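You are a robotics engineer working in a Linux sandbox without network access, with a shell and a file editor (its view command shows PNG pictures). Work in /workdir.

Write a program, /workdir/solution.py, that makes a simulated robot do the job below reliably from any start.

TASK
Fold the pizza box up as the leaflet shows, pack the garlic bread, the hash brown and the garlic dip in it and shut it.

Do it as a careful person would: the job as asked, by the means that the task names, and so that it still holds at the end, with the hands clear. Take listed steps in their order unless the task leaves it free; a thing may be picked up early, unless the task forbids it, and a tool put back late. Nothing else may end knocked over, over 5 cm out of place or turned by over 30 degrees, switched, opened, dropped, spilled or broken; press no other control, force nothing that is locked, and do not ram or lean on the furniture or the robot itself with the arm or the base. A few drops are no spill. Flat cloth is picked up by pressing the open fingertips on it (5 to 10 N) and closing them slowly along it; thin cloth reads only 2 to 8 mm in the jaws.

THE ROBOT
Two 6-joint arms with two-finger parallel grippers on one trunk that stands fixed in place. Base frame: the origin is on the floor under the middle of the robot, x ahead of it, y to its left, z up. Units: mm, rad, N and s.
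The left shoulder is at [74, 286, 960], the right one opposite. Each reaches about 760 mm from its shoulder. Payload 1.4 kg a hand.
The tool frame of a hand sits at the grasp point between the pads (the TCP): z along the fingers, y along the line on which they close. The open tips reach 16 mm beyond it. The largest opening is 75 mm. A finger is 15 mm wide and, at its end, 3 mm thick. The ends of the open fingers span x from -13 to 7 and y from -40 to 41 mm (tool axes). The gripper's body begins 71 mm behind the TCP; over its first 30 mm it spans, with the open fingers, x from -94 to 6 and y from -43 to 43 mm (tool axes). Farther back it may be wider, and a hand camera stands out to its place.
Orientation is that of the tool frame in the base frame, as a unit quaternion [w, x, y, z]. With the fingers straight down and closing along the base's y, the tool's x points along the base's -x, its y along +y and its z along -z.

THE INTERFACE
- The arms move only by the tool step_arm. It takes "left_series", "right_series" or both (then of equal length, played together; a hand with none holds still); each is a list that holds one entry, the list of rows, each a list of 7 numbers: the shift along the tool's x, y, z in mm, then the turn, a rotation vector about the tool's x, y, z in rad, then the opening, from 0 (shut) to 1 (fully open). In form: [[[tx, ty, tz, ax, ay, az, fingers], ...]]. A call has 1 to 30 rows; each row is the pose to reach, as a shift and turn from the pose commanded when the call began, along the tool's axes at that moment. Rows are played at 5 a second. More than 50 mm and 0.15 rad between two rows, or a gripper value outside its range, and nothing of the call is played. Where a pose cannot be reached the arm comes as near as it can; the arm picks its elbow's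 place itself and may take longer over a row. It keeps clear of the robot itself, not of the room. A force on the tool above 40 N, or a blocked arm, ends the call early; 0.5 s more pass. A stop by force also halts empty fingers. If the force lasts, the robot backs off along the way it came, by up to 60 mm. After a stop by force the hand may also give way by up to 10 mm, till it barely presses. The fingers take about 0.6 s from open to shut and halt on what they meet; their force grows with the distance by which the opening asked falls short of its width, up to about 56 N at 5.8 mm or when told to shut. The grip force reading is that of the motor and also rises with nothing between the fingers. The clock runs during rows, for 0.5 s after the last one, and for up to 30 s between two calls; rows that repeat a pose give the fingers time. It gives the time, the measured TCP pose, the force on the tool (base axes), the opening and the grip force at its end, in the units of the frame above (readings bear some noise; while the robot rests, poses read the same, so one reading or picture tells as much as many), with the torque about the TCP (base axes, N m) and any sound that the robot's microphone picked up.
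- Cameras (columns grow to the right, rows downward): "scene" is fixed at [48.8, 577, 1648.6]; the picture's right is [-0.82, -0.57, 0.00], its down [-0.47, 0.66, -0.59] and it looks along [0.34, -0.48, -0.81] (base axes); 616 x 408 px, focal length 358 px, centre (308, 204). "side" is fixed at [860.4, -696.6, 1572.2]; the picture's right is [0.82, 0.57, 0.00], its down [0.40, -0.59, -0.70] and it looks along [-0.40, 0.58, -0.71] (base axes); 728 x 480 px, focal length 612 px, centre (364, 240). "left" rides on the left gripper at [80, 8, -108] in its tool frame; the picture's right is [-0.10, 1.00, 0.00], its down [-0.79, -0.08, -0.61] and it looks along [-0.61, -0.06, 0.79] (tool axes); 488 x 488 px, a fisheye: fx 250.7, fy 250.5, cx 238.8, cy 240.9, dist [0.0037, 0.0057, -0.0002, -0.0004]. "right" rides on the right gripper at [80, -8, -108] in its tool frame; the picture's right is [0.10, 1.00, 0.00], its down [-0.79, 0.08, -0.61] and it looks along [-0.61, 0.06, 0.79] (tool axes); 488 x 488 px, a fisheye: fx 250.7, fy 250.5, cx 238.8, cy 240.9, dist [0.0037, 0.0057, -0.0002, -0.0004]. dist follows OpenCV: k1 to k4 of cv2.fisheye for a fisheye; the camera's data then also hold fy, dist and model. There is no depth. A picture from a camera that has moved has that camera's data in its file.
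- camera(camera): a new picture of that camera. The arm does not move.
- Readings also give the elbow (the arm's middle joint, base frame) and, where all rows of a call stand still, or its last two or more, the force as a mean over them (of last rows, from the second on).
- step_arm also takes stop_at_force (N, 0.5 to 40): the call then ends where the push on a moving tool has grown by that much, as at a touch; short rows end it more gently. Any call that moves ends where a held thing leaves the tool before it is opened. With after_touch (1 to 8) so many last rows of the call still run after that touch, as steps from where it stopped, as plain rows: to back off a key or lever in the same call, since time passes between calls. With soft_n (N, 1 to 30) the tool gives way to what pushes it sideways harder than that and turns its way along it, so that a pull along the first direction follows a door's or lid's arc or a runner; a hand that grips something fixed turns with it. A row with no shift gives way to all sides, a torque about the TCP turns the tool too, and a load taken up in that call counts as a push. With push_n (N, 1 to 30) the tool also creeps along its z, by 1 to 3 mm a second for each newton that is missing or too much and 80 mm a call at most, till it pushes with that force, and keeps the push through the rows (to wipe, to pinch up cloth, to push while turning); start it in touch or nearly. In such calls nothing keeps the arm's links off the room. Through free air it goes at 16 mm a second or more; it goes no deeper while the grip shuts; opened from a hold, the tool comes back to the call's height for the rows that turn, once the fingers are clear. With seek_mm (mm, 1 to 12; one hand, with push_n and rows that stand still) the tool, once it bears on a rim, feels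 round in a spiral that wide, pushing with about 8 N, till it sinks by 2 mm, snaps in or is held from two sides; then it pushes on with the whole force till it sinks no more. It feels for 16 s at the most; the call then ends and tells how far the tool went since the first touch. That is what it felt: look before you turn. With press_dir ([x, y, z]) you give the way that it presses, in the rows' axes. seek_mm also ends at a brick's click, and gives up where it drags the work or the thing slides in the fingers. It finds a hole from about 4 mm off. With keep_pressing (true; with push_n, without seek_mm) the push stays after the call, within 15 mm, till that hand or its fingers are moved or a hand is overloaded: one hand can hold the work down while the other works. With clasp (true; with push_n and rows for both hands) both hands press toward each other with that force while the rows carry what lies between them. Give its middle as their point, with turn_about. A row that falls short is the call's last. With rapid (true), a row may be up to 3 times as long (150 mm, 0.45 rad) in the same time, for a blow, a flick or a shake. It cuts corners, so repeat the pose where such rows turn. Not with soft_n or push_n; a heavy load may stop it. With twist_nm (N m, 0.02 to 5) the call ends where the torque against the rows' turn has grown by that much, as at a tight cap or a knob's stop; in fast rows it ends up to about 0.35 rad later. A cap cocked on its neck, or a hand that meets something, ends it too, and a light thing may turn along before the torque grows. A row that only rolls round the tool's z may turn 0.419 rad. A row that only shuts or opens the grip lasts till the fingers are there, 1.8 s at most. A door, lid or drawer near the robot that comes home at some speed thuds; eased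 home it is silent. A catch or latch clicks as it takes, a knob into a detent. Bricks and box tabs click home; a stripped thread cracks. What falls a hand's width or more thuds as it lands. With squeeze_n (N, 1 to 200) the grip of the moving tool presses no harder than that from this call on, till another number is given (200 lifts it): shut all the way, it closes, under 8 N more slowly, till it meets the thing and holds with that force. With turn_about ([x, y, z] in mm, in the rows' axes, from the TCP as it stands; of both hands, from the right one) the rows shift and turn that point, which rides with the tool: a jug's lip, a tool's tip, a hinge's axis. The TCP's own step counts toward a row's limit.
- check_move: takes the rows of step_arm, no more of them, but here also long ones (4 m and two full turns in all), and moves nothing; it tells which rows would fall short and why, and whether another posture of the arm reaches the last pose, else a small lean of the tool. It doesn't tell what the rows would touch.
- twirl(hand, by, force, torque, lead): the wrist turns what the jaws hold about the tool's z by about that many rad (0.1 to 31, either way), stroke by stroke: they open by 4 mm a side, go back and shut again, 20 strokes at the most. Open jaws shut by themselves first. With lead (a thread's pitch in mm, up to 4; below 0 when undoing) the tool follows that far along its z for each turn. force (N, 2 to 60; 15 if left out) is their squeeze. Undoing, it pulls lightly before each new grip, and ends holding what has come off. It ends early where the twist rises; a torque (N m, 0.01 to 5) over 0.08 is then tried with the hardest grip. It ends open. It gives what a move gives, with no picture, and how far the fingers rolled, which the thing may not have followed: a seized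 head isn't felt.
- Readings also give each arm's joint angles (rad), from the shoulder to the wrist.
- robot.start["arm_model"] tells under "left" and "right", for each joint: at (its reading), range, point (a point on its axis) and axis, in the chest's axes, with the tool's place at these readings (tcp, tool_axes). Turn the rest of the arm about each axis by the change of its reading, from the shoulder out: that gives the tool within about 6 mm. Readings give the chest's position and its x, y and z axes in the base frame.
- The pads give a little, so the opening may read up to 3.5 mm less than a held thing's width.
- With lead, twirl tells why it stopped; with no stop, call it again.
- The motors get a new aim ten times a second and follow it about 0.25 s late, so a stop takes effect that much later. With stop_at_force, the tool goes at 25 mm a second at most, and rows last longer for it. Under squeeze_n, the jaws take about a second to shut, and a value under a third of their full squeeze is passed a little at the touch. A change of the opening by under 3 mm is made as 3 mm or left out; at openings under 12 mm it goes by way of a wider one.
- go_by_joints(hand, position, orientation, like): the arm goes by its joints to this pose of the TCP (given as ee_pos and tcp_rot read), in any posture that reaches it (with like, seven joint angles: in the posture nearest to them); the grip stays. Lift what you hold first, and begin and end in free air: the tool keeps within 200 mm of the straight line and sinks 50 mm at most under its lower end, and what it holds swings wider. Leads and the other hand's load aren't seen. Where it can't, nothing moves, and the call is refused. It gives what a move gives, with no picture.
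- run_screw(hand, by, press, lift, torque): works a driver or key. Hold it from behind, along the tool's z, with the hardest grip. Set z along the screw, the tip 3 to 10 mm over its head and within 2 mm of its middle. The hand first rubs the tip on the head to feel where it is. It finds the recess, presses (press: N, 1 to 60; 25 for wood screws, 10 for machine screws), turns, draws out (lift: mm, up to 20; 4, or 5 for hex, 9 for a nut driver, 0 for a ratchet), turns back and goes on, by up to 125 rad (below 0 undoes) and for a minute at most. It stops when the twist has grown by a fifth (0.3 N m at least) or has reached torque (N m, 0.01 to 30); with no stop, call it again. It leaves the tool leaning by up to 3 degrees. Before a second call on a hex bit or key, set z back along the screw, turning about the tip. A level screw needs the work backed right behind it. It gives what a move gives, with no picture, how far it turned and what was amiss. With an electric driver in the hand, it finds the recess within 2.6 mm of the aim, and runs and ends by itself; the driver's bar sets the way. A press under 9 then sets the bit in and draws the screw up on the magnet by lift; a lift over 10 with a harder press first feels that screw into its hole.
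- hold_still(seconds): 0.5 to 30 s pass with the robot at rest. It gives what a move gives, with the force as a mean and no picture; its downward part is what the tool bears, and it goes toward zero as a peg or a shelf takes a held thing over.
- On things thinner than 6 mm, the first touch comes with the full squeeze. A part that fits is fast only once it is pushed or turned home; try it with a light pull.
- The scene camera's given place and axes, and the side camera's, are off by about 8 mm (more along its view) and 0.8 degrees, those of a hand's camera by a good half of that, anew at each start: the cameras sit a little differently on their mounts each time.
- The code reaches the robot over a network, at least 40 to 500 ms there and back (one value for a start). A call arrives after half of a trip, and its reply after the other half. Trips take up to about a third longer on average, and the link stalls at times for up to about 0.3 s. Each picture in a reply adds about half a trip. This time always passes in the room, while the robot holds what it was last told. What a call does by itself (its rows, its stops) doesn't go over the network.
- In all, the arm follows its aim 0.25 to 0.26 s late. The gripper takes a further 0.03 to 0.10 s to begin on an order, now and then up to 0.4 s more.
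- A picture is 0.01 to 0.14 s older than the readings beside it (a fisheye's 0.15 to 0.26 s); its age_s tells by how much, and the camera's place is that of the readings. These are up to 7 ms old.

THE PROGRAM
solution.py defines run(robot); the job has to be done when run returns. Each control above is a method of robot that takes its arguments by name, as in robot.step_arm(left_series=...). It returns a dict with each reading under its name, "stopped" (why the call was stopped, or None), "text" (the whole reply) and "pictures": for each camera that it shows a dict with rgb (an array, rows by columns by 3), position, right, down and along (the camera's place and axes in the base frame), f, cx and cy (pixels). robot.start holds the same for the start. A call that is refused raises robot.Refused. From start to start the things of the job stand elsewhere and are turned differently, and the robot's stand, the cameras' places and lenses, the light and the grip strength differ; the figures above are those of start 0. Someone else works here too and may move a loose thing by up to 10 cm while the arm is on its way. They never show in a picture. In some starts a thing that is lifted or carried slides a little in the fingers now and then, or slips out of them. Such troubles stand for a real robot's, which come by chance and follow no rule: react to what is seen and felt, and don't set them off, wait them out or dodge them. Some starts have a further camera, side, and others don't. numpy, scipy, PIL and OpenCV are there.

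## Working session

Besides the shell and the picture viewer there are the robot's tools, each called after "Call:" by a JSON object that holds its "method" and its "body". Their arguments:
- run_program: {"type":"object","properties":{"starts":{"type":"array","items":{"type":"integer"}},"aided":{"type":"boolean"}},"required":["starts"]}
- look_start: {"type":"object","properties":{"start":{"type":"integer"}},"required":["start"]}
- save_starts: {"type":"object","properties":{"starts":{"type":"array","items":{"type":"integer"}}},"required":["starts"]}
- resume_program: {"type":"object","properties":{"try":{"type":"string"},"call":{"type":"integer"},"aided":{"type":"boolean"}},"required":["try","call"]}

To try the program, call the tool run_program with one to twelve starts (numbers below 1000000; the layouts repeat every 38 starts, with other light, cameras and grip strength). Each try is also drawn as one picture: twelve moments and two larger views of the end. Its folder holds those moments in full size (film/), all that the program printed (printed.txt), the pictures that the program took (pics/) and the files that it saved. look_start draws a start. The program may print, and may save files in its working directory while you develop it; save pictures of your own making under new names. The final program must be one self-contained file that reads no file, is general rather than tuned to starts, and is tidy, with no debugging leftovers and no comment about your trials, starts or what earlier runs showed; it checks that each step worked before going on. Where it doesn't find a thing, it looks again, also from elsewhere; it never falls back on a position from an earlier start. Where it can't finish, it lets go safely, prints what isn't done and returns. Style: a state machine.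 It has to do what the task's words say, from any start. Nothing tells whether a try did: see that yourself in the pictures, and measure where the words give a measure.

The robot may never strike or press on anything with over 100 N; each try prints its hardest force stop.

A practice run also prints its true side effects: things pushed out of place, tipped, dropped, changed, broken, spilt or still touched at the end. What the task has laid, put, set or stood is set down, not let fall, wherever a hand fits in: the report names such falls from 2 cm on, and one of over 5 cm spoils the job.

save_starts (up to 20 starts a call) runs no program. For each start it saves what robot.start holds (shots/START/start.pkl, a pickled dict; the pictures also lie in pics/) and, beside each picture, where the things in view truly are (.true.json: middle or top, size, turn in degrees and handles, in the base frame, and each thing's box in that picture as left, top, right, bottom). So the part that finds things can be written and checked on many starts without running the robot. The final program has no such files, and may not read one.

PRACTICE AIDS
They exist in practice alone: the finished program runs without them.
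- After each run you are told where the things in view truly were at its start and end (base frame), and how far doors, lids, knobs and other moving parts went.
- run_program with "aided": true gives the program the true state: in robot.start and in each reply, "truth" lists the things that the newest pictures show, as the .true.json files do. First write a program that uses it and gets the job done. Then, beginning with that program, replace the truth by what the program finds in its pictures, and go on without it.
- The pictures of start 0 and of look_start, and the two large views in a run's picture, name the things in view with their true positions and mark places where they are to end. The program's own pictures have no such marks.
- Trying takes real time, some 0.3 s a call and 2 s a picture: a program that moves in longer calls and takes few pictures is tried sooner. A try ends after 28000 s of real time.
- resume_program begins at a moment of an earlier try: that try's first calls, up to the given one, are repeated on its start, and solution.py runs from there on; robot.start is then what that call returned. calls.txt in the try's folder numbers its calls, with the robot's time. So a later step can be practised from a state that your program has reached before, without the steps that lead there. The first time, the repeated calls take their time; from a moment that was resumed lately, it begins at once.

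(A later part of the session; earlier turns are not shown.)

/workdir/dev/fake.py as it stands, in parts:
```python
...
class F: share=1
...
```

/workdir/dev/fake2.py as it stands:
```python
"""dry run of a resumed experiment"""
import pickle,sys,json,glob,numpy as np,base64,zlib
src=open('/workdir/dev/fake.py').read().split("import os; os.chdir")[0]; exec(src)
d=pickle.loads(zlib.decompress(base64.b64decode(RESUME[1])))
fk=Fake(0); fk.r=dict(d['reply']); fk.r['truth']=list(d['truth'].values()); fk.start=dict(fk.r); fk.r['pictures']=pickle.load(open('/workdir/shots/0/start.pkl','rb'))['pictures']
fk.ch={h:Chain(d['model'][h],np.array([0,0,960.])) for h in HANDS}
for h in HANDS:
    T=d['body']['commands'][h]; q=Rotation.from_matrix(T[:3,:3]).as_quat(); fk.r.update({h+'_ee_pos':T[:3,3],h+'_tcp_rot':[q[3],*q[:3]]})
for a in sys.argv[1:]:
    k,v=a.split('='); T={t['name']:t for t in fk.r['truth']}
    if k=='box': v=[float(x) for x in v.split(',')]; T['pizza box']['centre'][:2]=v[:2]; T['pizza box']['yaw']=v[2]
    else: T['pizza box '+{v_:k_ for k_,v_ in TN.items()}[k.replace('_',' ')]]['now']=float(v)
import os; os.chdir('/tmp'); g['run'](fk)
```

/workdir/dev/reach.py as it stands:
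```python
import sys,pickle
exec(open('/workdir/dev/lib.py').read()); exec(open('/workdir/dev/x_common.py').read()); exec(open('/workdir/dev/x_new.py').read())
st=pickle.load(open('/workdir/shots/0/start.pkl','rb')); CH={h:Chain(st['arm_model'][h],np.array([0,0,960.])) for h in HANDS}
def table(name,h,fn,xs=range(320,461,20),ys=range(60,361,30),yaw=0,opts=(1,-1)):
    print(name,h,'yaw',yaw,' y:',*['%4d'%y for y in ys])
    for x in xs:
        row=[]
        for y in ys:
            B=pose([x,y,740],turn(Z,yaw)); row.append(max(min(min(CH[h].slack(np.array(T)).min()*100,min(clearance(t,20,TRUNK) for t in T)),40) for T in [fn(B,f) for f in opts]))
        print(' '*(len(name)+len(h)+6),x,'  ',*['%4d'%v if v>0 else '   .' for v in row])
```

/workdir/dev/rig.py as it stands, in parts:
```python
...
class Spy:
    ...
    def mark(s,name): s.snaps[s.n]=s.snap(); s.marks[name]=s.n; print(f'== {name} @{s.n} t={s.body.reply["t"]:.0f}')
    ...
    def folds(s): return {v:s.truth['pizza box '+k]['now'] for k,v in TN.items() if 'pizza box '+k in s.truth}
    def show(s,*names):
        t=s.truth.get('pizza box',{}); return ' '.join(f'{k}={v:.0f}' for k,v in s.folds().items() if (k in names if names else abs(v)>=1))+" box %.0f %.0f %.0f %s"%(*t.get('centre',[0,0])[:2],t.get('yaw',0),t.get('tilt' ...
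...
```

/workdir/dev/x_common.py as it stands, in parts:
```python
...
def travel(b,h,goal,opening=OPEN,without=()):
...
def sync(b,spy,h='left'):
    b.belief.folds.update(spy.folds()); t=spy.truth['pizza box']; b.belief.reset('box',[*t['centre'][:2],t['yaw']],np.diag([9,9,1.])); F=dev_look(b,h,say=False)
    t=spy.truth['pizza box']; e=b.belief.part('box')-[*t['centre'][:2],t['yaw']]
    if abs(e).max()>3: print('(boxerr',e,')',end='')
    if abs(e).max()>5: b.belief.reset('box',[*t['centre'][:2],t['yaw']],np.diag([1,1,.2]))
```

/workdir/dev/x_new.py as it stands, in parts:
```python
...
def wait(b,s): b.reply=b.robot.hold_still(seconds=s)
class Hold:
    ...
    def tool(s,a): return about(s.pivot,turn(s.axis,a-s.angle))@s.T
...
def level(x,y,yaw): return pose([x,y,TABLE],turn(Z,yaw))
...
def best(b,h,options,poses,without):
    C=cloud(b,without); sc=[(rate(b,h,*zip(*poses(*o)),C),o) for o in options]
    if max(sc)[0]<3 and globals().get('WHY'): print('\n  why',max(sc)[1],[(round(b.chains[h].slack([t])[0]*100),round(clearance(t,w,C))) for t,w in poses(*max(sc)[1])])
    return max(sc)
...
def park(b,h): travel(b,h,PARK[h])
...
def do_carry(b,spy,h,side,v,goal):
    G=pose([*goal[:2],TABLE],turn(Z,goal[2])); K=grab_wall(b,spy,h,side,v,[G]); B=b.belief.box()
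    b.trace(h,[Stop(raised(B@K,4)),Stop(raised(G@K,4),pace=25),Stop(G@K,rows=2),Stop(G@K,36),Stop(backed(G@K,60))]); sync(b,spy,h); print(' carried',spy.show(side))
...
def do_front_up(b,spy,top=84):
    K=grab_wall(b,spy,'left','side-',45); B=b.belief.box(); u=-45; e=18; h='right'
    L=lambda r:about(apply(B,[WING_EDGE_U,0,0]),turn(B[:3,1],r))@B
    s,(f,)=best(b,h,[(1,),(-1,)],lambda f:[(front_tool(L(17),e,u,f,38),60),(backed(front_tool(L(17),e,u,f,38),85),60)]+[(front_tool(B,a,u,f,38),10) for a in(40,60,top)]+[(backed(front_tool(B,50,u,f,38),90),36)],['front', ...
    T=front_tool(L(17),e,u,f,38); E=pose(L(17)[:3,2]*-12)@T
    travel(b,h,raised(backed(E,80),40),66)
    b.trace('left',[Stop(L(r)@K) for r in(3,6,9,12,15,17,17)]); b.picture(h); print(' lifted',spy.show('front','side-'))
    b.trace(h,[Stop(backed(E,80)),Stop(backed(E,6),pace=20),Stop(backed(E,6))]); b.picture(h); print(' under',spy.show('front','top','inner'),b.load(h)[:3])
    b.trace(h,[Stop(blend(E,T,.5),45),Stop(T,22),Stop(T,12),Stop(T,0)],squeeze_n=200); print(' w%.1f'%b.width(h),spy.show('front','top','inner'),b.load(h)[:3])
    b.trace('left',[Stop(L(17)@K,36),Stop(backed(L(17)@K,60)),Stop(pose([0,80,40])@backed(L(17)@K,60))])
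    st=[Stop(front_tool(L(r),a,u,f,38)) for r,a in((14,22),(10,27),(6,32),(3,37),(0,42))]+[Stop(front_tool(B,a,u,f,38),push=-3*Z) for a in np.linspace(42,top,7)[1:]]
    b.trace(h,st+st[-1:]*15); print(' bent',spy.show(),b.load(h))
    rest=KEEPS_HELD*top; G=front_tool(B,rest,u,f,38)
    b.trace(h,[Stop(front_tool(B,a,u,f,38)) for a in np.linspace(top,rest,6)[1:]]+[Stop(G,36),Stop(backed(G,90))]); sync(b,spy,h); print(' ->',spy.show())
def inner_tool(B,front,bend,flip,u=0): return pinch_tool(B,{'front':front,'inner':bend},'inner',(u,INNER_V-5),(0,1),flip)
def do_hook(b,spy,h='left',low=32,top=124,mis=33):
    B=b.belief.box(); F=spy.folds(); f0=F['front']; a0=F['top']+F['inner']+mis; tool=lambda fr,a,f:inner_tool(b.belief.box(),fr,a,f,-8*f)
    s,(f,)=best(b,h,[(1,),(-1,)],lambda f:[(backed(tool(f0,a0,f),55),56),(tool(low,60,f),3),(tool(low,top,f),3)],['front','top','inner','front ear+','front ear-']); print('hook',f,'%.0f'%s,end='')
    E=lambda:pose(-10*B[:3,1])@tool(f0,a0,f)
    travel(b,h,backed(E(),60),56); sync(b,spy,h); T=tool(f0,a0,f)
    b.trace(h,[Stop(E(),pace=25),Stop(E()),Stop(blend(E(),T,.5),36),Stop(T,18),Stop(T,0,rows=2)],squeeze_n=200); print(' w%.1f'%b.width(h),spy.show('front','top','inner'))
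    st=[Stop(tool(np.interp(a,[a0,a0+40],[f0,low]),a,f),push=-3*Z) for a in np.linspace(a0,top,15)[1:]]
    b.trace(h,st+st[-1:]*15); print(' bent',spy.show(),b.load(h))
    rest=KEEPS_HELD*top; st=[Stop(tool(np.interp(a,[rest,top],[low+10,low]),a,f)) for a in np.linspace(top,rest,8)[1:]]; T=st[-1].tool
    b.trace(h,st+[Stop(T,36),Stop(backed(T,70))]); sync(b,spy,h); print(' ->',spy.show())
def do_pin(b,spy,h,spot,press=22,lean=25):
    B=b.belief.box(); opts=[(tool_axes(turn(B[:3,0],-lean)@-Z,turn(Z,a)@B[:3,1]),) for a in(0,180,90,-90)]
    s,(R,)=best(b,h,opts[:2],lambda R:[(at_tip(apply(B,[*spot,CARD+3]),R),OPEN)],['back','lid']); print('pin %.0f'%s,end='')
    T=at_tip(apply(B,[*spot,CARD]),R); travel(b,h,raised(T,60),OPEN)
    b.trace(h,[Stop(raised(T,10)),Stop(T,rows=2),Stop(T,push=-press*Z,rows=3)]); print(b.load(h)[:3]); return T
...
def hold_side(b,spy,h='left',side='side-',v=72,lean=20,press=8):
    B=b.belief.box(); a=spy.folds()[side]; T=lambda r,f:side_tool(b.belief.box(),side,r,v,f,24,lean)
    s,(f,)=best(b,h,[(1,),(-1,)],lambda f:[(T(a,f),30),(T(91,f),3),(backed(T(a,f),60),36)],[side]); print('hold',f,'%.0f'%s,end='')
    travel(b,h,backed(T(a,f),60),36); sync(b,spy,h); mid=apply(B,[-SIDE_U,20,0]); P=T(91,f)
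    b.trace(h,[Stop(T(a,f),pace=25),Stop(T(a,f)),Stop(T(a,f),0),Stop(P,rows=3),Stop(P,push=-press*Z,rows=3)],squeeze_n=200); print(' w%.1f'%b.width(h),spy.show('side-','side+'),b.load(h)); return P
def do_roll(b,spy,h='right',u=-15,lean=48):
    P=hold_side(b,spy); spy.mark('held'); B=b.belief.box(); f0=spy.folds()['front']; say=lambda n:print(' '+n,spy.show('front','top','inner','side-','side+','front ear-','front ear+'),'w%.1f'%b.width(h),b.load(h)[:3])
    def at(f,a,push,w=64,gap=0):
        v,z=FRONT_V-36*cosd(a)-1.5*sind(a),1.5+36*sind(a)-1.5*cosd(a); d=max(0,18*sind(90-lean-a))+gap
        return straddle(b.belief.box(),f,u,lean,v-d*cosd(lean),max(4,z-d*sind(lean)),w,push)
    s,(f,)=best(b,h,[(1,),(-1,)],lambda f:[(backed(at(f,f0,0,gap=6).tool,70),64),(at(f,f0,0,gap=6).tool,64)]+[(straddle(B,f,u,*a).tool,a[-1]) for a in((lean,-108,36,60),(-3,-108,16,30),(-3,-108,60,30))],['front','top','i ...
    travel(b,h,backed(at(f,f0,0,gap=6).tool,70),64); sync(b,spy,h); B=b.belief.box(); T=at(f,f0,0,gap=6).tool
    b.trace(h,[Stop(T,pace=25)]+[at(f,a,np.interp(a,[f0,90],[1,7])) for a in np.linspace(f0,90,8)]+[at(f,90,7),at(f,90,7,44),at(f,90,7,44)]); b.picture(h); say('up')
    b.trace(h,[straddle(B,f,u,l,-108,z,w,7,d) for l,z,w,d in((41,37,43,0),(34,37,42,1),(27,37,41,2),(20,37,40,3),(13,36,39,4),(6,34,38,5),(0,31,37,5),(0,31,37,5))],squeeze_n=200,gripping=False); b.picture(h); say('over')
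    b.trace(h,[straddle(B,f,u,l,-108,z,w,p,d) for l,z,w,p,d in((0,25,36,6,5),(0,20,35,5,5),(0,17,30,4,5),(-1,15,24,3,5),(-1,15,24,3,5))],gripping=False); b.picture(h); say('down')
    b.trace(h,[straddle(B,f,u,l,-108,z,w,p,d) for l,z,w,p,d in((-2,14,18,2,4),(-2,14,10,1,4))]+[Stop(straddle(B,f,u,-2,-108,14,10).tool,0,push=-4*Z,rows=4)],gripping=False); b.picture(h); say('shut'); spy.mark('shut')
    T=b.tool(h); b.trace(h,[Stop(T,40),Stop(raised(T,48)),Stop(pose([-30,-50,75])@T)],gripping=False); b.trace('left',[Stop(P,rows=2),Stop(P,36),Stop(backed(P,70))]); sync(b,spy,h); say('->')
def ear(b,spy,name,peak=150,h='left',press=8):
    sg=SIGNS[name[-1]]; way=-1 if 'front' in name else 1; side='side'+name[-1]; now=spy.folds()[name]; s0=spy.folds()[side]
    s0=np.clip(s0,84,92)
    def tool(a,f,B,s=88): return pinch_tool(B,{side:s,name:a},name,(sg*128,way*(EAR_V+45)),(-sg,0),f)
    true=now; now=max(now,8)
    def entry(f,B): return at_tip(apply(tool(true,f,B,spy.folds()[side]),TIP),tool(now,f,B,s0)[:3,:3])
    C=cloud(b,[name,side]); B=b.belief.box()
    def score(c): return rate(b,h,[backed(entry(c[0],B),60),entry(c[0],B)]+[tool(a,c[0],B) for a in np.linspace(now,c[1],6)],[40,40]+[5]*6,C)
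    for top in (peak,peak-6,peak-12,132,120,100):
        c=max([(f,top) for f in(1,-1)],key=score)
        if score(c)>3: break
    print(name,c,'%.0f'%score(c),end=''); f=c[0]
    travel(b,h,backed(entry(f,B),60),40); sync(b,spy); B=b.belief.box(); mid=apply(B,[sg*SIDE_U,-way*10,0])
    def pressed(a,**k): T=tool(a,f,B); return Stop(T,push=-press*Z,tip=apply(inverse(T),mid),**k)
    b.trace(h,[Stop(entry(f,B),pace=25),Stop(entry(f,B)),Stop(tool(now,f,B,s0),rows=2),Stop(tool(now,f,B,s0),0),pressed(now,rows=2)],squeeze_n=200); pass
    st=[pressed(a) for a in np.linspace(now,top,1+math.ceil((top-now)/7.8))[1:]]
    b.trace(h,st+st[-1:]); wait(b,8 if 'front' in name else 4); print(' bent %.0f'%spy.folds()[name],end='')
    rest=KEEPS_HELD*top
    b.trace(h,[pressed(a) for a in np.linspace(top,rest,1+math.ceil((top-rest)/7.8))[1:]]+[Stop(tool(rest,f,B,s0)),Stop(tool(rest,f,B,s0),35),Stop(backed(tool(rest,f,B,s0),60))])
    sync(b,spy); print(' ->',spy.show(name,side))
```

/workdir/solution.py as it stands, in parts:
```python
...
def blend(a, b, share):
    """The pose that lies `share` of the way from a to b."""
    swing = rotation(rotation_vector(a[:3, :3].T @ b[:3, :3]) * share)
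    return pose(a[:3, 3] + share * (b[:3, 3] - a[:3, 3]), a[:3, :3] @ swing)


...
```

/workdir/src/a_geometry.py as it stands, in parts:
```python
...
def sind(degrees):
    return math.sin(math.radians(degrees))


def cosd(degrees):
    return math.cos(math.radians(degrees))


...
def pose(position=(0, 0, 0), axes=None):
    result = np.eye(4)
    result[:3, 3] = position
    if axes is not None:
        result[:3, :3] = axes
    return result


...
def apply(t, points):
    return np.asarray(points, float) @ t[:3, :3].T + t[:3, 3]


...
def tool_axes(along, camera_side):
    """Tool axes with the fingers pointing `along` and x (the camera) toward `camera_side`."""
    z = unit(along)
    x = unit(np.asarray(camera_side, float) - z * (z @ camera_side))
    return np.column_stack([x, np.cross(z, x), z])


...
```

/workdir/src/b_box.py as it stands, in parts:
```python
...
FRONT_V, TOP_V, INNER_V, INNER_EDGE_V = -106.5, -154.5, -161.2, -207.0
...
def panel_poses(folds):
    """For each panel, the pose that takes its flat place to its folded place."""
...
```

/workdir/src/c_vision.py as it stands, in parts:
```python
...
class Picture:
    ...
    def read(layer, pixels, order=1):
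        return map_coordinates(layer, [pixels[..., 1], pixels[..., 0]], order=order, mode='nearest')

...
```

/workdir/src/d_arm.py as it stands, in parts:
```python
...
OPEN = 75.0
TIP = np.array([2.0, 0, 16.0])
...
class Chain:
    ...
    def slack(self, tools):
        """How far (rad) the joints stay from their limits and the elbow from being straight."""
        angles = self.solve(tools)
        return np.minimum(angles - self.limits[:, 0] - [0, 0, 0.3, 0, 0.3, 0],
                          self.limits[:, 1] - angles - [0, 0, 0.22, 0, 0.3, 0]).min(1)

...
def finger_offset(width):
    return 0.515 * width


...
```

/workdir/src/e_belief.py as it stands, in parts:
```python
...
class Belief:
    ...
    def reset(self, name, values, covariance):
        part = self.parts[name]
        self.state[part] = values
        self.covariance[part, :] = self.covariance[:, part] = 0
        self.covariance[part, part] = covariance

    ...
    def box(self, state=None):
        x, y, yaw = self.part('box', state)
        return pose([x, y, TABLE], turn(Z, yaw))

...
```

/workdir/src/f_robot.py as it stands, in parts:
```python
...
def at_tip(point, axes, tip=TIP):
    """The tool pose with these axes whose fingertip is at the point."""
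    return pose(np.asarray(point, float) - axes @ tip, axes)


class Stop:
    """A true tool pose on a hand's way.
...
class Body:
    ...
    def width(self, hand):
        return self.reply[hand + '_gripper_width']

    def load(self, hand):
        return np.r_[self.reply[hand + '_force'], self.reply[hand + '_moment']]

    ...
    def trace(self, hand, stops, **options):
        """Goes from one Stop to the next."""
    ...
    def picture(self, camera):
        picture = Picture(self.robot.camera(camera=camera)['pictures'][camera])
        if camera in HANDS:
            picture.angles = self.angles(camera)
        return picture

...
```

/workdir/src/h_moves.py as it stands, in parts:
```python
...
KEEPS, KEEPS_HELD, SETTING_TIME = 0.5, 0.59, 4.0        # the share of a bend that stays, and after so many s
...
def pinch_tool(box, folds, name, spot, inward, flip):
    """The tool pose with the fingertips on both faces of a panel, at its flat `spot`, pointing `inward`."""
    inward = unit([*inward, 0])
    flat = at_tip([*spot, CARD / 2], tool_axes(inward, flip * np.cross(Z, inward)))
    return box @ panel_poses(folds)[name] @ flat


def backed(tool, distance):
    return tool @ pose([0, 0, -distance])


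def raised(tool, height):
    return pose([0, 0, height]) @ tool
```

Call:
{"method": "resume_program", "body": {"try": "045_start35", "call": 125, "aided": true}}

```text
start 35: the program ran to its end; ended at 378 s after 17 calls; force stops 0; side effects: order box front is still touched; order box inner is still touched; picture: runs/048_start35/film.png
truly, at the start (base frame, mm): pizza box middle [405.0, 235.0, 741.0], turned -11.0 degrees; garlic bread middle [444.0, -226.0, 760.0], turned -170.0 degrees; pizza box inside top [406.0, 237.0, 743.0], turned -11.0 degrees; hash brown middle [444.0, -136.0, 759.0], turned -180.0 degrees; garlic dip middle [415.0, -56.0, 764.0], turned -162.0 degrees; pizza box left front ear middle [257.0, 129.0, 741.0], turned to -0.0 degrees (shut 90.0, open 0.0); pizza box front wall middle [380.0, 107.0, 741.0], turned to -0.0 degrees (shut 90.0, open 0.0); pizza box wall top middle [375.0, 80.0, 741.0], turned to 0.0 degrees (shut 90.0, open 0.0); pizza box inner wall middle [370.0, 53.0, 741.0], turned to 0.0 degrees (shut 90.0, open 0.0); pizza box left side middle [282.0, 259.0, 741.0], turned to 0.0 degrees (shut 90.0, open 0.0); pizza box right front ear middle [503.0, 81.0, 741.0], turned to -0.0 degrees (shut 90.0, open 0.0); order board middle [435.0, -142.0, 745.0], turned -174.0 degrees; pizza box right side middle [529.0, 211.0, 741.0], turned to 0.0 degrees (shut 90.0, open 0.0); pizza box left back ear middle [307.0, 387.0, 741.0], turned to 0.0 degrees (shut 90.0, open 0.0); pizza box back wall middle [431.0, 363.0, 741.0], turned to -0.0 degrees (shut 90.0, open 0.0); pizza box right back ear middle [554.0, 339.0, 741.0], turned to 0.0 degrees (shut 90.0, open 0.0)
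truly, at the end (base frame, mm): pizza box middle [358.0, 100.0, 775.0], turned -6.0 degrees; garlic bread middle [444.0, -226.0, 760.0], turned -170.0 degrees; pizza box inside top [358.0, 102.0, 776.0], turned -6.0 degrees; hash brown middle [444.0, -136.0, 759.0], turned -180.0 degrees; garlic dip middle [423.0, -37.0, 764.0], turned -162.0 degrees; pizza box inner wall middle [349.0, 18.0, 841.0], turned to 109.3 degrees (shut 90.0, open 0.0); pizza box wall top middle [347.0, -2.0, 852.0], turned to 15.0 degrees (shut 90.0, open 0.0); pizza box front wall middle [347.0, -3.0, 825.0], turned to 76.8 degrees (shut 90.0, open 0.0); pizza box left front ear middle [276.0, 13.0, 823.0], turned to 89.0 degrees (shut 90.0, open 0.0); pizza box left back ear middle [293.0, 226.0, 771.0], turned to 61.4 degrees (shut 90.0, open 0.0); pizza box right front ear middle [420.0, -3.0, 823.0], turned to 88.8 degrees (shut 90.0, open 0.0); pizza box left side middle [258.0, 116.0, 799.0], turned to 90.4 degrees (shut 90.0, open 0.0); pizza box back wall middle [371.0, 226.0, 746.0], turned to 4.2 degrees (shut 90.0, open 0.0); pizza box left lid wing middle [270.0, 366.0, 742.0], turned to 1.4 degrees (shut 90.0, open 0.0); pizza box right side middle [460.0, 95.0, 799.0], turned to 89.6 degrees (shut 90.0, open 0.0); pizza box lid middle [385.0, 351.0, 742.0], turned to 9.5 degrees (shut 90.0, open 0.0)
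truly, parts that move: pizza box left front ear turns from 90 (shut) to 0 (open) degrees: -0 at the start, -0 to 90.6 on the way, 89 at the end; pizza box front wall turns from 90 (shut) to 0 (open) degrees: -0 at the start, -0 to 90.7 on the way, 76.8 at the end; pizza box wall top turns from 90 (shut) to 0 (open) degrees: 0 at the start, 0 to 56.1 on the way, 15 at the end; pizza box inner wall turns from 90 (shut) to 0 (open) degrees: 0 at the start, 0 to 134 on the way, 109.3 at the end; pizza box left side turns from 90 (shut) to 0 (open) degrees: 0 at the start, 0 to 91.6 on the way, 90.4 at the end; pizza box right front ear turns from 90 (shut) to 0 (open) degrees: -0 at the start, -0 to 90.6 on the way, 88.8 at the end; pizza box right side turns from 90 (shut) to 0 (open) degrees: 0 at the start, 0 to 89.6 on the way, 89.6 at the end; pizza box left back ear turns from 90 (shut) to 0 (open) degrees: 0 at the start, 0 to 80.7 on the way, 61.4 at the end
hold 1 11 w2.2 side-=92 side+=89 box 382 160 -5  [-1.7  0.2 18.   0.1  0.  -0.1]
== held @128 t=358
roll -1 -4
 up side-=91 side+=88 front ear-=90 front ear+=90 front=90 top=5 inner=68 box 386 164 -3  w44.8 [ 1.2 -6.2  0.9]
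 over side-=91 side+=88 front ear-=91 front ear+=91 front=90 top=11 inner=116 box 386 165 -3  w37.5 [-0.1 -8.2  7.8]
 down side-=92 side+=89 front ear-=90 front ear+=90 front=90 top=21 inner=134 box 386 165 -3  w23.5 [ 0.6 -5.4 10. ]
 shut side-=92 side+=89 front ear-=90 front ear+=90 front=91 top=56 inner=123 box 386 164 -4  w8.4 [-0.6 -1.6  9.1]
== shut @139 t=373
 look right 44 0.26 1.5 [-1.  -4.1  0. ] {}
 -> side-=90 side+=90 front ear-=89 front ear+=89 front=77 top=15 inner=109 box 358 100 -6 14 w41.4 [ 1.3  1.1 -0.6]
== roll @142 t=377
```

```bash
cd /workdir
python3 - <<'E'
s=open('dev/x_new.py').read()
s=s.replace("return pinch_tool(B,{'front':front,'inner':bend},'inner',(u,INNER_V-5),(0,1),flip)","return pinch_tool(B,{'front':front,'top':bend},'top',(u,TOP_V-1.5),(0,1),flip)")
s=s.replace("def do_hook(b,spy,h='left',low=32,top=124,mis=33):","def do_hook(b,spy,h='left',low=34,top=108,mis=33):")
s=s.replace("Stop(T,18),Stop(T,0,rows=2)],squeeze_n=200); print(' w%.1f'%b.width(h),spy.show('front','top','inner'))","Stop(T,18),Stop(T,0,rows=4)],squeeze_n=25); print(' w%.1f'%b.width(h),spy.show('front','top','inner'))")
s=s.replace("""    b.trace(h,st+st[-1:]*15); print(' bent',spy.show(),b.load(h))
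    rest=KEEPS_HELD*top; st=""","""    b.trace(h,st+st[-1:]*2); wait(b,5); print(' bent',spy.show('front','top','inner'),'w%.1f'%b.width(h),b.load(h))
    rest=KEEPS_HELD*top; st=""")
a=s.index("def do_roll("); z=s.index("def ear(")
s=s[:a]+'''def roller(B,flip,u,lean,front,top,inner,along,w,force,**k):
    """the upper fingertip on the outside of the inner wall, `along` mm from its crease"""
    P=B@panel_poses({'front':front,'top':top,'inner':inner})['inner']; R=tool_axes(B[:3,:3]@[0,sind(lean),-cosd(lean)],flip*B[:3,0]); tip=TIP+np.sign(R[:,1]@B[:3,1])*Y*finger_offset(w)
    return Stop(at_tip(apply(P,[u,INNER_V-along,0]),R,tip),w,push=force*P[:3,2],tip=tip,**k)
def do_roll(b,spy,h='right',u=-15):
    P=hold_side(b,spy); spy.mark('held'); B=b.belief.box(); F=spy.folds(); f0=F['front']; t0=F['top']+F['inner']; say=lambda n:print(' '+n,spy.show('front','top','inner','side+','front ear+'),'w%.1f'%b.width(h),b.load(h)[:3])
    first=lambda f:roller(b.belief.box(),f,u,50,f0,t0,0,28,58,0).tool
    s,(f,)=best(b,h,[(1,),(-1,)],lambda f:[(backed(first(f),40),58),(first(f),58),(roller(B,f,u,0,90,90,90,33,10,0).tool,10),(raised(roller(B,f,u,0,90,90,90,33,10,0).tool,50),40)],['front','top','inner','front ear+','front ear-']); print('roll',f,'%.0f'%s)
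    travel(b,h,backed(first(f),40),58); sync(b,spy,h); B=b.belief.box(); R=lambda *a,**k:roller(B,f,u,*a,**k)
    b.trace(h,[Stop(first(f),pace=25)]+[R(50-10*k,f0+(90-f0)*k,t0+(88-t0)*k**2,0,28+5*k,58-5*k,1+3*k) for k in np.linspace(0,1,9)[1:]]+[R(40,90,88,0,33,53,4)],gripping=False,squeeze_n=200); b.picture(h); say('up')
    b.trace(h,[R(l,90,90,a,33,w,p) for l,a,w,p in((34,8,48,8),(28,17,44,11),(22,27,39,11),(16,37,35,10),(10,47,30,9),(5,57,25,8),(0,65,20,7),(0,65,20,7))],gripping=False); b.picture(h); say('down')
    T=R(0,90,90,90,33,9.4,0).tool
    b.trace(h,[Stop(T,14,push=-3*Z),Stop(T,0,push=-3*Z,rows=5)],gripping=False); b.picture(h); say('shut'); spy.mark('shut')
    b.trace(h,[Stop(T,24,rows=2)],gripping=False); say('open')
    W=pose(25*B[:3,1])@T; b.trace(h,[Stop(W,OPEN,rows=2),Stop(raised(W,55))],gripping=False); b.trace('left',[Stop(P,rows=2),Stop(P,36),Stop(backed(P,70))]); sync(b,spy,h); say('->')
'''+s[z:]
open('dev/x_new.py','w').write(s)
E
cat > dev/e29.py <<'E'
def experiment(b,spy):
    do_hook(b,spy); spy.mark('hook')
    do_carry(b,spy,"left","side-",0,(378,160,-5)); spy.mark("carry")
    do_roll(b,spy); spy.mark('roll')
E
cat > /tmp/e.py <<'E'
def experiment(b,spy):
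    do_roll(b,spy); spy.mark('roll')
E
dev/mk /tmp/e.py 045_start35 125; python3 dev/fake2.py top=62 inner=3 2>&1 | cut -c1-100 | head -4;  dev/mk dev/e29.py 045_start35 114; python3 dev/fake2.py 2>&1 | cut -c1-100 | head -4
```

```text
hold 1 11 w0.0 side-=79 side+=89 box 382 160 -5  [ 0.9  0.8 -1.7 -0.  -0.   0. ]
== held @127 t=356
roll -1 -6
 up side+=89 front ear+=86 front=33 top=62 inner=3 box 382 160 -5  w53.0 [-0.3 -0.8 -1.4]
hook 1 13 w0.0 front=42 top=1 inner=1 box 389 255 -7 
 bent front=42 top=1 inner=1 box 389 255 -7  w0.0 [-0.2  0.2 -0.2 -0.  -0.   0. ]
 -> side-=79 side+=89 front ear-=87 front ear+=88 back ear-=80 back ear+=80 front=42 top=1 wing+=1 b
== hook @119 t=336
```

Call:
{"method": "resume_program", "body": {"try": "045_start35", "call": 114, "aided": true}}

```text
start 35: the program ran to its end; ended at 380 s after 27 calls; force stops 0; side effects: none; picture: runs/049_start35/film.png
truly, at the start (base frame, mm): pizza box middle [405.0, 235.0, 741.0], turned -11.0 degrees; garlic bread middle [444.0, -226.0, 760.0], turned -170.0 degrees; pizza box inside top [406.0, 237.0, 743.0], turned -11.0 degrees; hash brown middle [444.0, -136.0, 759.0], turned -180.0 degrees; garlic dip middle [415.0, -56.0, 764.0], turned -162.0 degrees; pizza box left front ear middle [257.0, 129.0, 741.0], turned to -0.0 degrees (shut 90.0, open 0.0); pizza box front wall middle [380.0, 107.0, 741.0], turned to -0.0 degrees (shut 90.0, open 0.0); pizza box wall top middle [375.0, 80.0, 741.0], turned to 0.0 degrees (shut 90.0, open 0.0); pizza box inner wall middle [370.0, 53.0, 741.0], turned to 0.0 degrees (shut 90.0, open 0.0); pizza box left side middle [282.0, 259.0, 741.0], turned to 0.0 degrees (shut 90.0, open 0.0); pizza box right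 front ear middle [503.0, 81.0, 741.0], turned to -0.0 degrees (shut 90.0, open 0.0); order board middle [435.0, -142.0, 745.0], turned -174.0 degrees; pizza box right side middle [529.0, 211.0, 741.0], turned to 0.0 degrees (shut 90.0, open 0.0); pizza box left back ear middle [307.0, 387.0, 741.0], turned to 0.0 degrees (shut 90.0, open 0.0); pizza box back wall middle [431.0, 363.0, 741.0], turned to -0.0 degrees (shut 90.0, open 0.0); pizza box right back ear middle [554.0, 339.0, 741.0], turned to 0.0 degrees (shut 90.0, open 0.0)
truly, at the end (base frame, mm): pizza box middle [380.0, 156.0, 741.0], turned -5.0 degrees; garlic bread middle [444.0, -226.0, 760.0], turned -170.0 degrees; pizza box inside top [380.0, 158.0, 743.0], turned -5.0 degrees; hash brown middle [444.0, -136.0, 759.0], turned -180.0 degrees; garlic dip middle [420.0, -49.0, 764.0], turned -169.0 degrees; pizza box inner wall middle [369.0, 40.0, 797.0], turned to 69.8 degrees (shut 90.0, open 0.0); pizza box wall top middle [367.0, 20.0, 783.0], turned to 29.2 degrees (shut 90.0, open 0.0); pizza box front wall middle [369.0, 35.0, 760.0], turned to 51.5 degrees (shut 90.0, open 0.0); pizza box left back ear middle [309.0, 271.0, 770.0], turned to 80.1 degrees (shut 90.0, open 0.0); pizza box left front ear middle [293.0, 60.0, 771.0], turned to 88.7 degrees (shut 90.0, open 0.0); pizza box right front ear middle [443.0, 46.0, 766.0], turned to 87.7 degrees (shut 90.0, open 0.0); pizza box left side middle [274.0, 166.0, 765.0], turned to 78.7 degrees (shut 90.0, open 0.0); pizza box back wall middle [391.0, 287.0, 742.0], turned to 0.1 degrees (shut 90.0, open 0.0); pizza box right side middle [481.0, 147.0, 766.0], turned to 89.0 degrees (shut 90.0, open 0.0); pizza box left lid wing middle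 [287.0, 425.0, 742.0], turned to 0.6 degrees (shut 90.0, open 0.0); pizza box right back ear middle [464.0, 257.0, 766.0], turned to 79.4 degrees (shut 90.0, open 0.0)
truly, parts that move: pizza box left front ear turns from 90 (shut) to 0 (open) degrees: -0 at the start, -0.1 to 149.6 on the way, 88.7 at the end; pizza box front wall turns from 90 (shut) to 0 (open) degrees: -0 at the start, -0.2 to 90.6 on the way, 51.5 at the end; pizza box wall top turns from 90 (shut) to 0 (open) degrees: 0 at the start, 0 to 56.7 on the way, 29.2 at the end; pizza box inner wall turns from 90 (shut) to 0 (open) degrees: 0 at the start, 0 to 122.6 on the way, 69.8 at the end; pizza box left side turns from 90 (shut) to 0 (open) degrees: 0 at the start, 0 to 133.8 on the way, 78.7 at the end; pizza box right front ear turns from 90 (shut) to 0 (open) degrees: -0 at the start, -43.2 to 147.8 on the way, 87.7 at the end; pizza box right side turns from 90 (shut) to 0 (open) degrees: 0 at the start, -0.1 to 151.6 on the way, 89 at the end; pizza box left back ear turns from 90 (shut) to 0 (open) degrees: 0 at the start, -0.2 to 139.2 on the way, 80.1 at the end
hook 1 13 w2.5 front=39 top=15 inner=21 box 392 264 -7 
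 bent front=21 top=45 inner=74 box 390 265 -7  w2.5 [-0.1 -0.8  3.9  0.1  0.1 -0. ]
 -> side-=79 side+=89 front ear-=87 front ear+=87 back ear-=80 back ear+=80 front=33 top=24 inner=42 wing+=1 box 390 264 -7 
== hook @121 t=340
grab side- -1 -0 w2.2 carried side-=79 box 378 158 -5 
== carry @126 t=350
hold 1 9 w2.2 side-=91 side+=89 box 379 158 -5  [ 0.1 -2.7 15.3  0.5  0.   0.1]
== held @129 t=361
roll -1 -3
 up side+=89 front ear+=90 front=90 top=42 inner=68 box 379 158 -5  w52.1 [-1.5 -2.3  4.1]
 down side+=89 front ear+=90 front=90 top=52 inner=122 box 379 156 -6  w20.2 [-0.4  2.8  2.1]
 shut side+=89 front ear+=90 front=91 top=57 inner=123 box 379 156 -6  w8.4 [-0.3 -0.2  0.6]
== shut @137 t=374
 open side+=89 front ear+=90 front=89 top=45 inner=114 box 379 156 -6  w24.1 [3.4 2.  1.2]
 -> side+=89 front ear+=88 front=52 top=29 inner=70 box 380 156 -5  w75.0 [ 0.3 -0.5 -0.3]
== roll @141 t=380
```

```bash
cd /workdir; python3 dev/calls.py 049_start35 115 121 left front top inner; python3 - <<'E'
import pickle
for r in('047','049'):
  D=pickle.load(open(f'/workdir/runs/{r}_start35/log.pkl','rb')); last=None
  for e in D['log']:
    c=e['true']['garlic dip']['centre']
    if c!=last: print(r,e['n'],e['name'],list(e['kw'])[:1],c)
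    last=c
E
python3 dev/calls.py 049_start35 129 141 right front top inner; ls runs/049_start35/pics
```

```text
115 -7,-136,99 / -8,-193,87 z -0,13 w56 g0 F -2,1,0 box 389,255,-7 42,1,1 
117 -10,-146,40 / -10,-149,39 z 0,14 w2 g27 F -0,-0,4 box 392,264,-7 39,15,21 
118 -9,-154,27 / -9,-155,29 z -0,-51 w2 g27 F 0,-0,5 box 390,265,-7 21,45,74 
119 -9,-154,27 / -9,-155,29 z -0,-51 w2 g27 F -0,-1,4 box 390,265,-7 21,45,74 
120 -9,-112,97 / -9,-148,108 z -0,-18 w36 g0 F -0,-1,-0 box 390,264,-7 33,24,42 
047 126 step_arm ['left_series'] [415.0, -56.0, 764.0]
047 131 step_arm ['right_series'] [421.0, -41.0, 764.0]
049 115 step_arm ['left_series'] [415.0, -56.0, 764.0]
049 132 step_arm ['right_series'] [420.0, -49.0, 764.0]
130 -14,-175,88 / -14,-214,43 z 0,49 w58 g0 F -1,0,0 box 379,158,-5 33,24,42 
132 -14,-71,48 / -14,-113,14 z 0,39 w52 g1 F -1,-2,4 box 379,158,-5 90,42,68 
134 -12,-97,19 / -12,-118,20 z 0,-3 w20 g3 F -1,3,2 box 379,156,-6 90,52,122 
136 -12,-99,14 / -12,-108,14 z 0,-1 w8 g49 F -0,-0,1 box 379,156,-6 91,57,123 
138 -9,-83,16 / -9,-108,16 z 1,1 w24 g1 F 3,2,1 box 379,156,-6 89,45,114 
139 -15,-37,69 / -15,-115,69 z 0,-0 w75 g0 F 0,1,-1 box 380,156,-5 52,29,70 
148_left.json
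148_left.png
154_left.json
154_left.png
156_left.json
156_left.png
160_left.json
160_left.png
162_left.json
162_left.png
165_right.json
165_right.png
168_right.json
168_right.png
170_right.json
170_right.png
172_right.json
172_right.png
176_right.json
176_right.png
```

```bash
cd /workdir; python3 - <<'E'
s=open('dev/x_new.py').read()
a=s.index("    b.trace(h,[Stop(E(),pace=25)"); z=s.index("    b.trace(h,st+st[-1:]*2); wait(b,5); print(' bent',spy.show('front','top','inner'),'w%.1f'")
s=s[:a]+'''    U=tool(80,0,f)
    b.trace(h,[Stop(E(),pace=25),Stop(E()),Stop(blend(E(),T,.5),36),Stop(tool(52,23,f),26),Stop(tool(62,14,f),18),Stop(backed(tool(72,6,f),4),12),Stop(backed(U,6),8,rows=3)],gripping=False,squeeze_n=25); print(' w%.1f'%b.width(h),spy.show('front','top','inner'),end='')
    b.trace(h,[Stop(U,rows=3),Stop(U,0,rows=2)],gripping=False); print(' w%.1f'%b.width(h),spy.show('front','top','inner'))
    st=[Stop(tool(np.interp(a,[0,75],[80,low]),a,f),push=-3*Z) for a in np.linspace(0,top,15)[1:]]
'''+s[z:]
open('dev/x_new.py','w').write(s)
E
sed -i 's/(378,160,-5)/(362,185,-14)/' dev/e29.py; dev/mk /tmp/e.py 045_start35 125; echo WHY=1 >> solution.py; python3 dev/fake2.py top=62 inner=3 box=362,185,-14 2>&1 | cut -c1-140 | head -6;  dev/mk dev/e29.py 045_start35 114; python3 dev/fake2.py 2>&1 | cut -c1-100 | head -6
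```

```text
hold 1 11 w0.0 side-=79 side+=89 box 362 185 -14  [ 0.9  0.8 -1.7 -0.  -0.   0. ]
== held @127 t=356
roll -1 10
 up side+=89 front ear+=86 front=33 top=62 inner=3 box 362 185 -14  w53.0 [-0.3 -0.8 -1.4]
 down side+=89 front ear+=86 front=33 top=62 inner=3 box 362 185 -14  w20.0 [-0.3 -0.8 -1.4]
 shut side+=89 front ear+=86 front=33 top=62 inner=3 box 362 185 -14  w0.0 [-0.3 -0.8 -1.4]
hook 1 13 w8.0 front=42 top=1 inner=1 box 389 255 -7  w0.0 front=42 top=1 inner=1 box 389 255 -7 
 bent front=42 top=1 inner=1 box 389 255 -7  w0.0 [-0.2  0.2 -0.2 -0.  -0.   0. ]
 -> side-=79 side+=89 front ear-=87 front ear+=88 back ear-=80 back ear+=80 front=42 top=1 wing+=1 b
== hook @120 t=338
grab side- -1 16 w0.0 carried side-=79 box 389 255 -7 
== carry @123 t=346
```

Call:
{"method": "resume_program", "body": {"try": "045_start35", "call": 114, "aided": true}}

```text
start 35: the program ran to its end; ended at 388 s after 32 calls; force stops 0; side effects: none; picture: runs/050_start35/film.png
truly, at the start (base frame, mm): pizza box middle [405.0, 235.0, 741.0], turned -11.0 degrees; garlic bread middle [444.0, -226.0, 760.0], turned -170.0 degrees; pizza box inside top [406.0, 237.0, 743.0], turned -11.0 degrees; hash brown middle [444.0, -136.0, 759.0], turned -180.0 degrees; garlic dip middle [415.0, -56.0, 764.0], turned -162.0 degrees; pizza box left front ear middle [257.0, 129.0, 741.0], turned to -0.0 degrees (shut 90.0, open 0.0); pizza box front wall middle [380.0, 107.0, 741.0], turned to -0.0 degrees (shut 90.0, open 0.0); pizza box wall top middle [375.0, 80.0, 741.0], turned to 0.0 degrees (shut 90.0, open 0.0); pizza box inner wall middle [370.0, 53.0, 741.0], turned to 0.0 degrees (shut 90.0, open 0.0); pizza box left side middle [282.0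, 259.0, 741.0], turned to 0.0 degrees (shut 90.0, open 0.0); pizza box right front ear middle [503.0, 81.0, 741.0], turned to -0.0 degrees (shut 90.0, open 0.0); order board middle [435.0, -142.0, 745.0], turned -174.0 degrees; pizza box right side middle [529.0, 211.0, 741.0], turned to 0.0 degrees (shut 90.0, open 0.0); pizza box left back ear middle [307.0, 387.0, 741.0], turned to 0.0 degrees (shut 90.0, open 0.0); pizza box back wall middle [431.0, 363.0, 741.0], turned to -0.0 degrees (shut 90.0, open 0.0); pizza box right back ear middle [554.0, 339.0, 741.0], turned to 0.0 degrees (shut 90.0, open 0.0)
truly, at the end (base frame, mm): pizza box middle [364.0, 179.0, 741.0], turned -15.0 degrees; garlic bread middle [444.0, -226.0, 760.0], turned -170.0 degrees; pizza box inside top [365.0, 181.0, 743.0], turned -15.0 degrees; hash brown middle [444.0, -136.0, 759.0], turned -180.0 degrees; garlic dip middle [415.0, -56.0, 764.0], turned -162.0 degrees; pizza box inner wall middle [335.0, 67.0, 796.0], turned to 77.6 degrees (shut 90.0, open 0.0); pizza box wall top middle [330.0, 47.0, 783.0], turned to 25.4 degrees (shut 90.0, open 0.0); pizza box front wall middle [334.0, 62.0, 761.0], turned to 51.9 degrees (shut 90.0, open 0.0); pizza box left back ear middle [314.0, 304.0, 770.0], turned to 79.9 degrees (shut 90.0, open 0.0); pizza box left front ear middle [263.0, 98.0, 771.0], turned to 88.7 degrees (shut 90.0, open 0.0); pizza box right front ear middle [408.0, 60.0, 765.0], turned to 87.7 degrees (shut 90.0, open 0.0); pizza box left side middle [262.0, 206.0, 765.0], turned to 78.7 degrees (shut 90.0, open 0.0); pizza box right side middle [462.0, 153.0, 766.0], turned to 90.5 degrees (shut 90.0, open 0.0); pizza box back wall middle [398.0, 306.0,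 742.0], turned to 0.0 degrees (shut 90.0, open 0.0); pizza box left lid wing middle [318.0, 460.0, 742.0], turned to 0.5 degrees (shut 90.0, open 0.0); pizza box right back ear middle [464.0, 265.0, 765.0], turned to 79.3 degrees (shut 90.0, open 0.0)
truly, parts that move: pizza box left front ear turns from 90 (shut) to 0 (open) degrees: -0 at the start, -0 to 90.1 on the way, 88.7 at the end; pizza box front wall turns from 90 (shut) to 0 (open) degrees: -0 at the start, -0 to 90.7 on the way, 51.9 at the end; pizza box wall top turns from 90 (shut) to 0 (open) degrees: 0 at the start, 0 to 55.8 on the way, 25.4 at the end; pizza box inner wall turns from 90 (shut) to 0 (open) degrees: 0 at the start, 0 to 134.2 on the way, 77.6 at the end; pizza box left side turns from 90 (shut) to 0 (open) degrees: 0 at the start, 0 to 91.3 on the way, 78.7 at the end; pizza box right front ear turns from 90 (shut) to 0 (open) degrees: -0 at the start, -0 to 90.1 on the way, 87.7 at the end; pizza box right side turns from 90 (shut) to 0 (open) degrees: 0 at the start, 0 to 90.6 on the way, 90.5 at the end; pizza box left back ear turns from 90 (shut) to 0 (open) degrees: 0 at the start, 0 to 80.4 on the way, 79.9 at the end
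hook 1 13 w12.9 front=51 top=5 inner=6 box 393 287 -7 1 w2.5 front=53 top=12 inner=13 box 392 281 -7 
 bent front=18 top=9 inner=112 box 391 268 -7  w2.5 [-0.9  0.4  3.2  0.1  0.   0. ]
 -> side-=79 side+=89 front ear-=87 front ear+=87 back ear-=80 back ear+=79 front=30 top=1 inner=65 wing+=1 box 392 266 -7 
== hook @123 t=343
grab side- -1 16 w2.2 carried side-=79 box 366 186 -14 
== carry @128 t=353
hold 1 5 w2.2 side-=91 side+=89 box 366 185 -14  [ 1.2  1.9  8.5 -0.2  0.  -0. ]
== held @131 t=364
roll -1 12
 up side+=89 front ear+=90 front=90 top=7 inner=103 box 366 185 -14  w52.1 [-0.1 -1.1  2.3]
 down side+=90 front ear+=90 front=91 top=28 inner=133 box 362 177 -16  w20.4 [2.1 5.9 5.1]
 shut side+=91 front ear+=90 front=91 top=56 inner=123 box 362 179 -15  w8.7 [-1.3 -1.6  4. ]
== shut @142 t=382
 open side+=90 front ear+=90 front=89 top=41 inner=118 box 362 179 -15  w23.5 [0.7 0.6 1.5]
 -> side+=90 front ear+=88 front=52 top=25 inner=78 box 364 179 -15  w75.0 [ 0.9  0.9 -0.1]
== roll @146 t=387
```

```bash
cd /workdir
cat > /tmp/r1.py <<'E'
exec(open('/workdir/dev/reach.py').read())
for B in ((385,250,-8),(375,220,-11),(362,185,-14),(350,200,-20),(340,210,-30)):
    print(B,[[round(CH['right'].slack([inner_tool(level(*B),fr,t,f,-45)])[0]*100) for fr,t in((42,0),(25,40),(15,85),(15,95),(15,105),(20,110))] for f in(1,-1)])
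E
python3 /tmp/r1.py
```

```text
(385, 250, -8) [[76, 100, -9, -18, -31, -45], [17, 12, 18, -20, -33, -47]]
(375, 220, -11) [[65, 98, 27, -19, -32, -45], [22, 18, 23, 4, -34, -47]]
(362, 185, -14) [[46, 77, 45, 12, -33, -46], [27, 25, 29, 23, -15, -48]]
(350, 200, -20) [[40, 73, 43, 8, -34, -48], [31, 46, 47, 14, -35, -48]]
(340, 210, -30) [[37, 46, 42, 5, -35, -48], [45, 75, 38, -3, -34, -48]]
```

```bash
cd /workdir; python3 - <<'E'
s=open('dev/x_new.py').read()
a=s.index("def do_hook("); z=s.index("def do_pin(")
s=s[:a]+'''def do_hook(b,spy,h='right',low=14,top=96,u=-45,goal=(362,185,-14)):
    B=b.belief.box(); F=spy.folds(); f0=F['front']; G=level(*goal); tool=lambda B,fr,a,f:inner_tool(B,fr,a,f,u)
    s,(f,)=best(b,h,[(1,),(-1,)],lambda f:[(backed(tool(B,f0,0,f),60),30),(tool(G,low,60,f),3),(tool(G,low,top,f),3),(backed(tool(G,26,54,f),60),30)],['front','top','inner','front ear+','front ear-']); print('hook',f,'%.0f'%s,end='')
    travel(b,h,backed(tool(B,f0,0,f),62),30); sync(b,spy,h); B=b.belief.box(); T=tool(B,f0,0,f)
    b.trace(h,[Stop(T,pace=25),Stop(T,rows=2),Stop(T,0,rows=2)],squeeze_n=25); print(' w%.1f'%b.width(h),spy.show('front','top','inner'))
    st=[Stop(tool(blend(B,G,k),f0+(low-f0)*min(1,1.3*k),top*k,f),push=-2*Z) for k in np.linspace(0,1,14)[1:]]
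    b.trace(h,st+st[-1:]*2); wait(b,5); print(' bent',spy.show('front','top','inner'),'w%.1f'%b.width(h),b.load(h))
    rest=.55*top; st=[Stop(tool(G,np.interp(a,[rest,top],[(f0+low)/2,low]),a,f)) for a in np.linspace(top,rest,7)[1:]]; T=st[-1].tool
    b.trace(h,st+[Stop(T,30),Stop(backed(T,65))]); b.belief.reset('box',goal,np.diag([100,100,4.])); sync(b,spy,h); print(' ->',spy.show('front','top','inner'))
'''+s[z:]
open('dev/x_new.py','w').write(s)
E
cat > dev/e29.py <<'E'
def experiment(b,spy):
    park(b,'left'); do_hook(b,spy); spy.mark('hook')
    do_roll(b,spy); spy.mark('roll')
E
dev/mk dev/e29.py 045_start35 114; python3 dev/fake2.py 2>&1 | cut -c1-100 | head -6
```

```text
hook 1 4 w0.0 front=42 top=1 inner=1 box 389 255 -7 
 bent front=42 top=1 inner=1 box 389 255 -7  w0.0 [-0.9  0.5  0.3  0.  -0.  -0. ]
 -> front=42 top=1 inner=1 box 389 255 -7 
== hook @120 t=339
hold -1 -4 w0.0 side-=79 side+=89 box 389 255 -7  [-0.2  0.2 -0.2 -0.  -0.   0. ]
== held @122 t=345
```

Call:
{"method": "resume_program", "body": {"try": "045_start35", "call": 114, "aided": true}}

```text
start 35: the program ran to its end; ended at 347 s after 9 calls; force stops 0; side effects: none; picture: runs/051_start35/film.png
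truly, at the start (base frame, mm): pizza box middle [405.0, 235.0, 741.0], turned -11.0 degrees; garlic bread middle [444.0, -226.0, 760.0], turned -170.0 degrees; pizza box inside top [406.0, 237.0, 743.0], turned -11.0 degrees; hash brown middle [444.0, -136.0, 759.0], turned -180.0 degrees; garlic dip middle [415.0, -56.0, 764.0], turned -162.0 degrees; pizza box left front ear middle [257.0, 129.0, 741.0], turned to -0.0 degrees (shut 90.0, open 0.0); pizza box front wall middle [380.0, 107.0, 741.0], turned to -0.0 degrees (shut 90.0, open 0.0); pizza box wall top middle [375.0, 80.0, 741.0], turned to 0.0 degrees (shut 90.0, open 0.0); pizza box inner wall middle [370.0, 53.0, 741.0], turned to 0.0 degrees (shut 90.0, open 0.0); pizza box left side middle [282.0, 259.0, 741.0], turned to 0.0 degrees (shut 90.0, open 0.0); pizza box right front ear middle [503.0, 81.0, 741.0], turned to -0.0 degrees (shut 90.0, open 0.0); order board middle [435.0, -142.0, 745.0], turned -174.0 degrees; pizza box right side middle [529.0, 211.0, 741.0], turned to 0.0 degrees (shut 90.0, open 0.0); pizza box left back ear middle [307.0, 387.0, 741.0], turned to 0.0 degrees (shut 90.0, open 0.0); pizza box back wall middle [431.0, 363.0, 741.0], turned to -0.0 degrees (shut 90.0, open 0.0); pizza box right back ear middle [554.0, 339.0, 741.0], turned to 0.0 degrees (shut 90.0, open 0.0)
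truly, at the end (base frame, mm): pizza box middle [361.0, 188.0, 742.0], turned -14.0 degrees; garlic bread middle [444.0, -226.0, 760.0], turned -170.0 degrees; pizza box inside top [362.0, 189.0, 743.0], turned -14.0 degrees; hash brown middle [444.0, -136.0, 759.0], turned -180.0 degrees; garlic dip middle [415.0, -56.0, 764.0], turned -162.0 degrees; pizza box inner wall middle [322.0, 34.0, 789.0], turned to 1.3 degrees (shut 90.0, open 0.0); pizza box left back ear middle [311.0, 312.0, 770.0], turned to 80.2 degrees (shut 90.0, open 0.0); pizza box wall top middle [323.0, 41.0, 763.0], turned to 52.7 degrees (shut 90.0, open 0.0); pizza box left front ear middle [260.0, 106.0, 771.0], turned to 87.1 degrees (shut 90.0, open 0.0); pizza box front wall middle [329.0, 63.0, 751.0], turned to 22.2 degrees (shut 90.0, open 0.0); pizza box left side middle [258.0, 214.0, 765.0], turned to 78.6 degrees (shut 90.0, open 0.0); pizza box right front ear middle [406.0, 68.0, 766.0], turned to 87.2 degrees (shut 90.0, open 0.0); pizza box back wall middle [394.0, 314.0, 742.0], turned to -0.0 degrees (shut 90.0, open 0.0); pizza box left lid wing middle [314.0, 468.0, 742.0], turned to 0.3 degrees (shut 90.0, open 0.0); pizza box right back ear middle [461.0, 274.0, 766.0], turned to 79.6 degrees (shut 90.0, open 0.0); pizza box lid middle [425.0, 436.0, 741.0], turned to 0.0 degrees (shut 90.0, open 0.0)
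truly, parts that move: pizza box left front ear turns from 90 (shut) to 0 (open) degrees: -0 at the start, -0 to 87.2 on the way, 87.1 at the end; pizza box front wall turns from 90 (shut) to 0 (open) degrees: -0 at the start, -0 to 42.3 on the way, 22.2 at the end; pizza box wall top turns from 90 (shut) to 0 (open) degrees: 0 at the start, 0 to 92 on the way, 52.7 at the end; pizza box inner wall turns from 90 (shut) to 0 (open) degrees: 0 at the start, 0 to 5 on the way, 1.3 at the end; pizza box left side turns from 90 (shut) to 0 (open) degrees: 0 at the start, 0 to 78.7 on the way, 78.6 at the end; pizza box right front ear turns from 90 (shut) to 0 (open) degrees: -0 at the start, -0 to 87.7 on the way, 87.2 at the end; pizza box right side turns from 90 (shut) to 0 (open) degrees: 0 at the start, 0 to 88.9 on the way, 88.9 at the end; pizza box left back ear turns from 90 (shut) to 0 (open) degrees: 0 at the start, 0 to 80.4 on the way, 80.2 at the end
hook 1 4 w2.8 front=41 top=1 inner=1 box 389 255 -8 
 bent front=10 top=92 inner=5 box 367 194 -15  w2.5 [ 1.4  1.3  4.7  0.2  0.1 -0.1]
 -> front=22 top=53 inner=1 box 361 188 -14 
== hook @122 t=343
hold 1 2FAILED the left arm stopped: left hand out of reach, approached as far as the arm can: row 14 (row 14: joint 6 at its end (1 is at the shoulder); short by 3.0 mm and 0.035 rad)
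```

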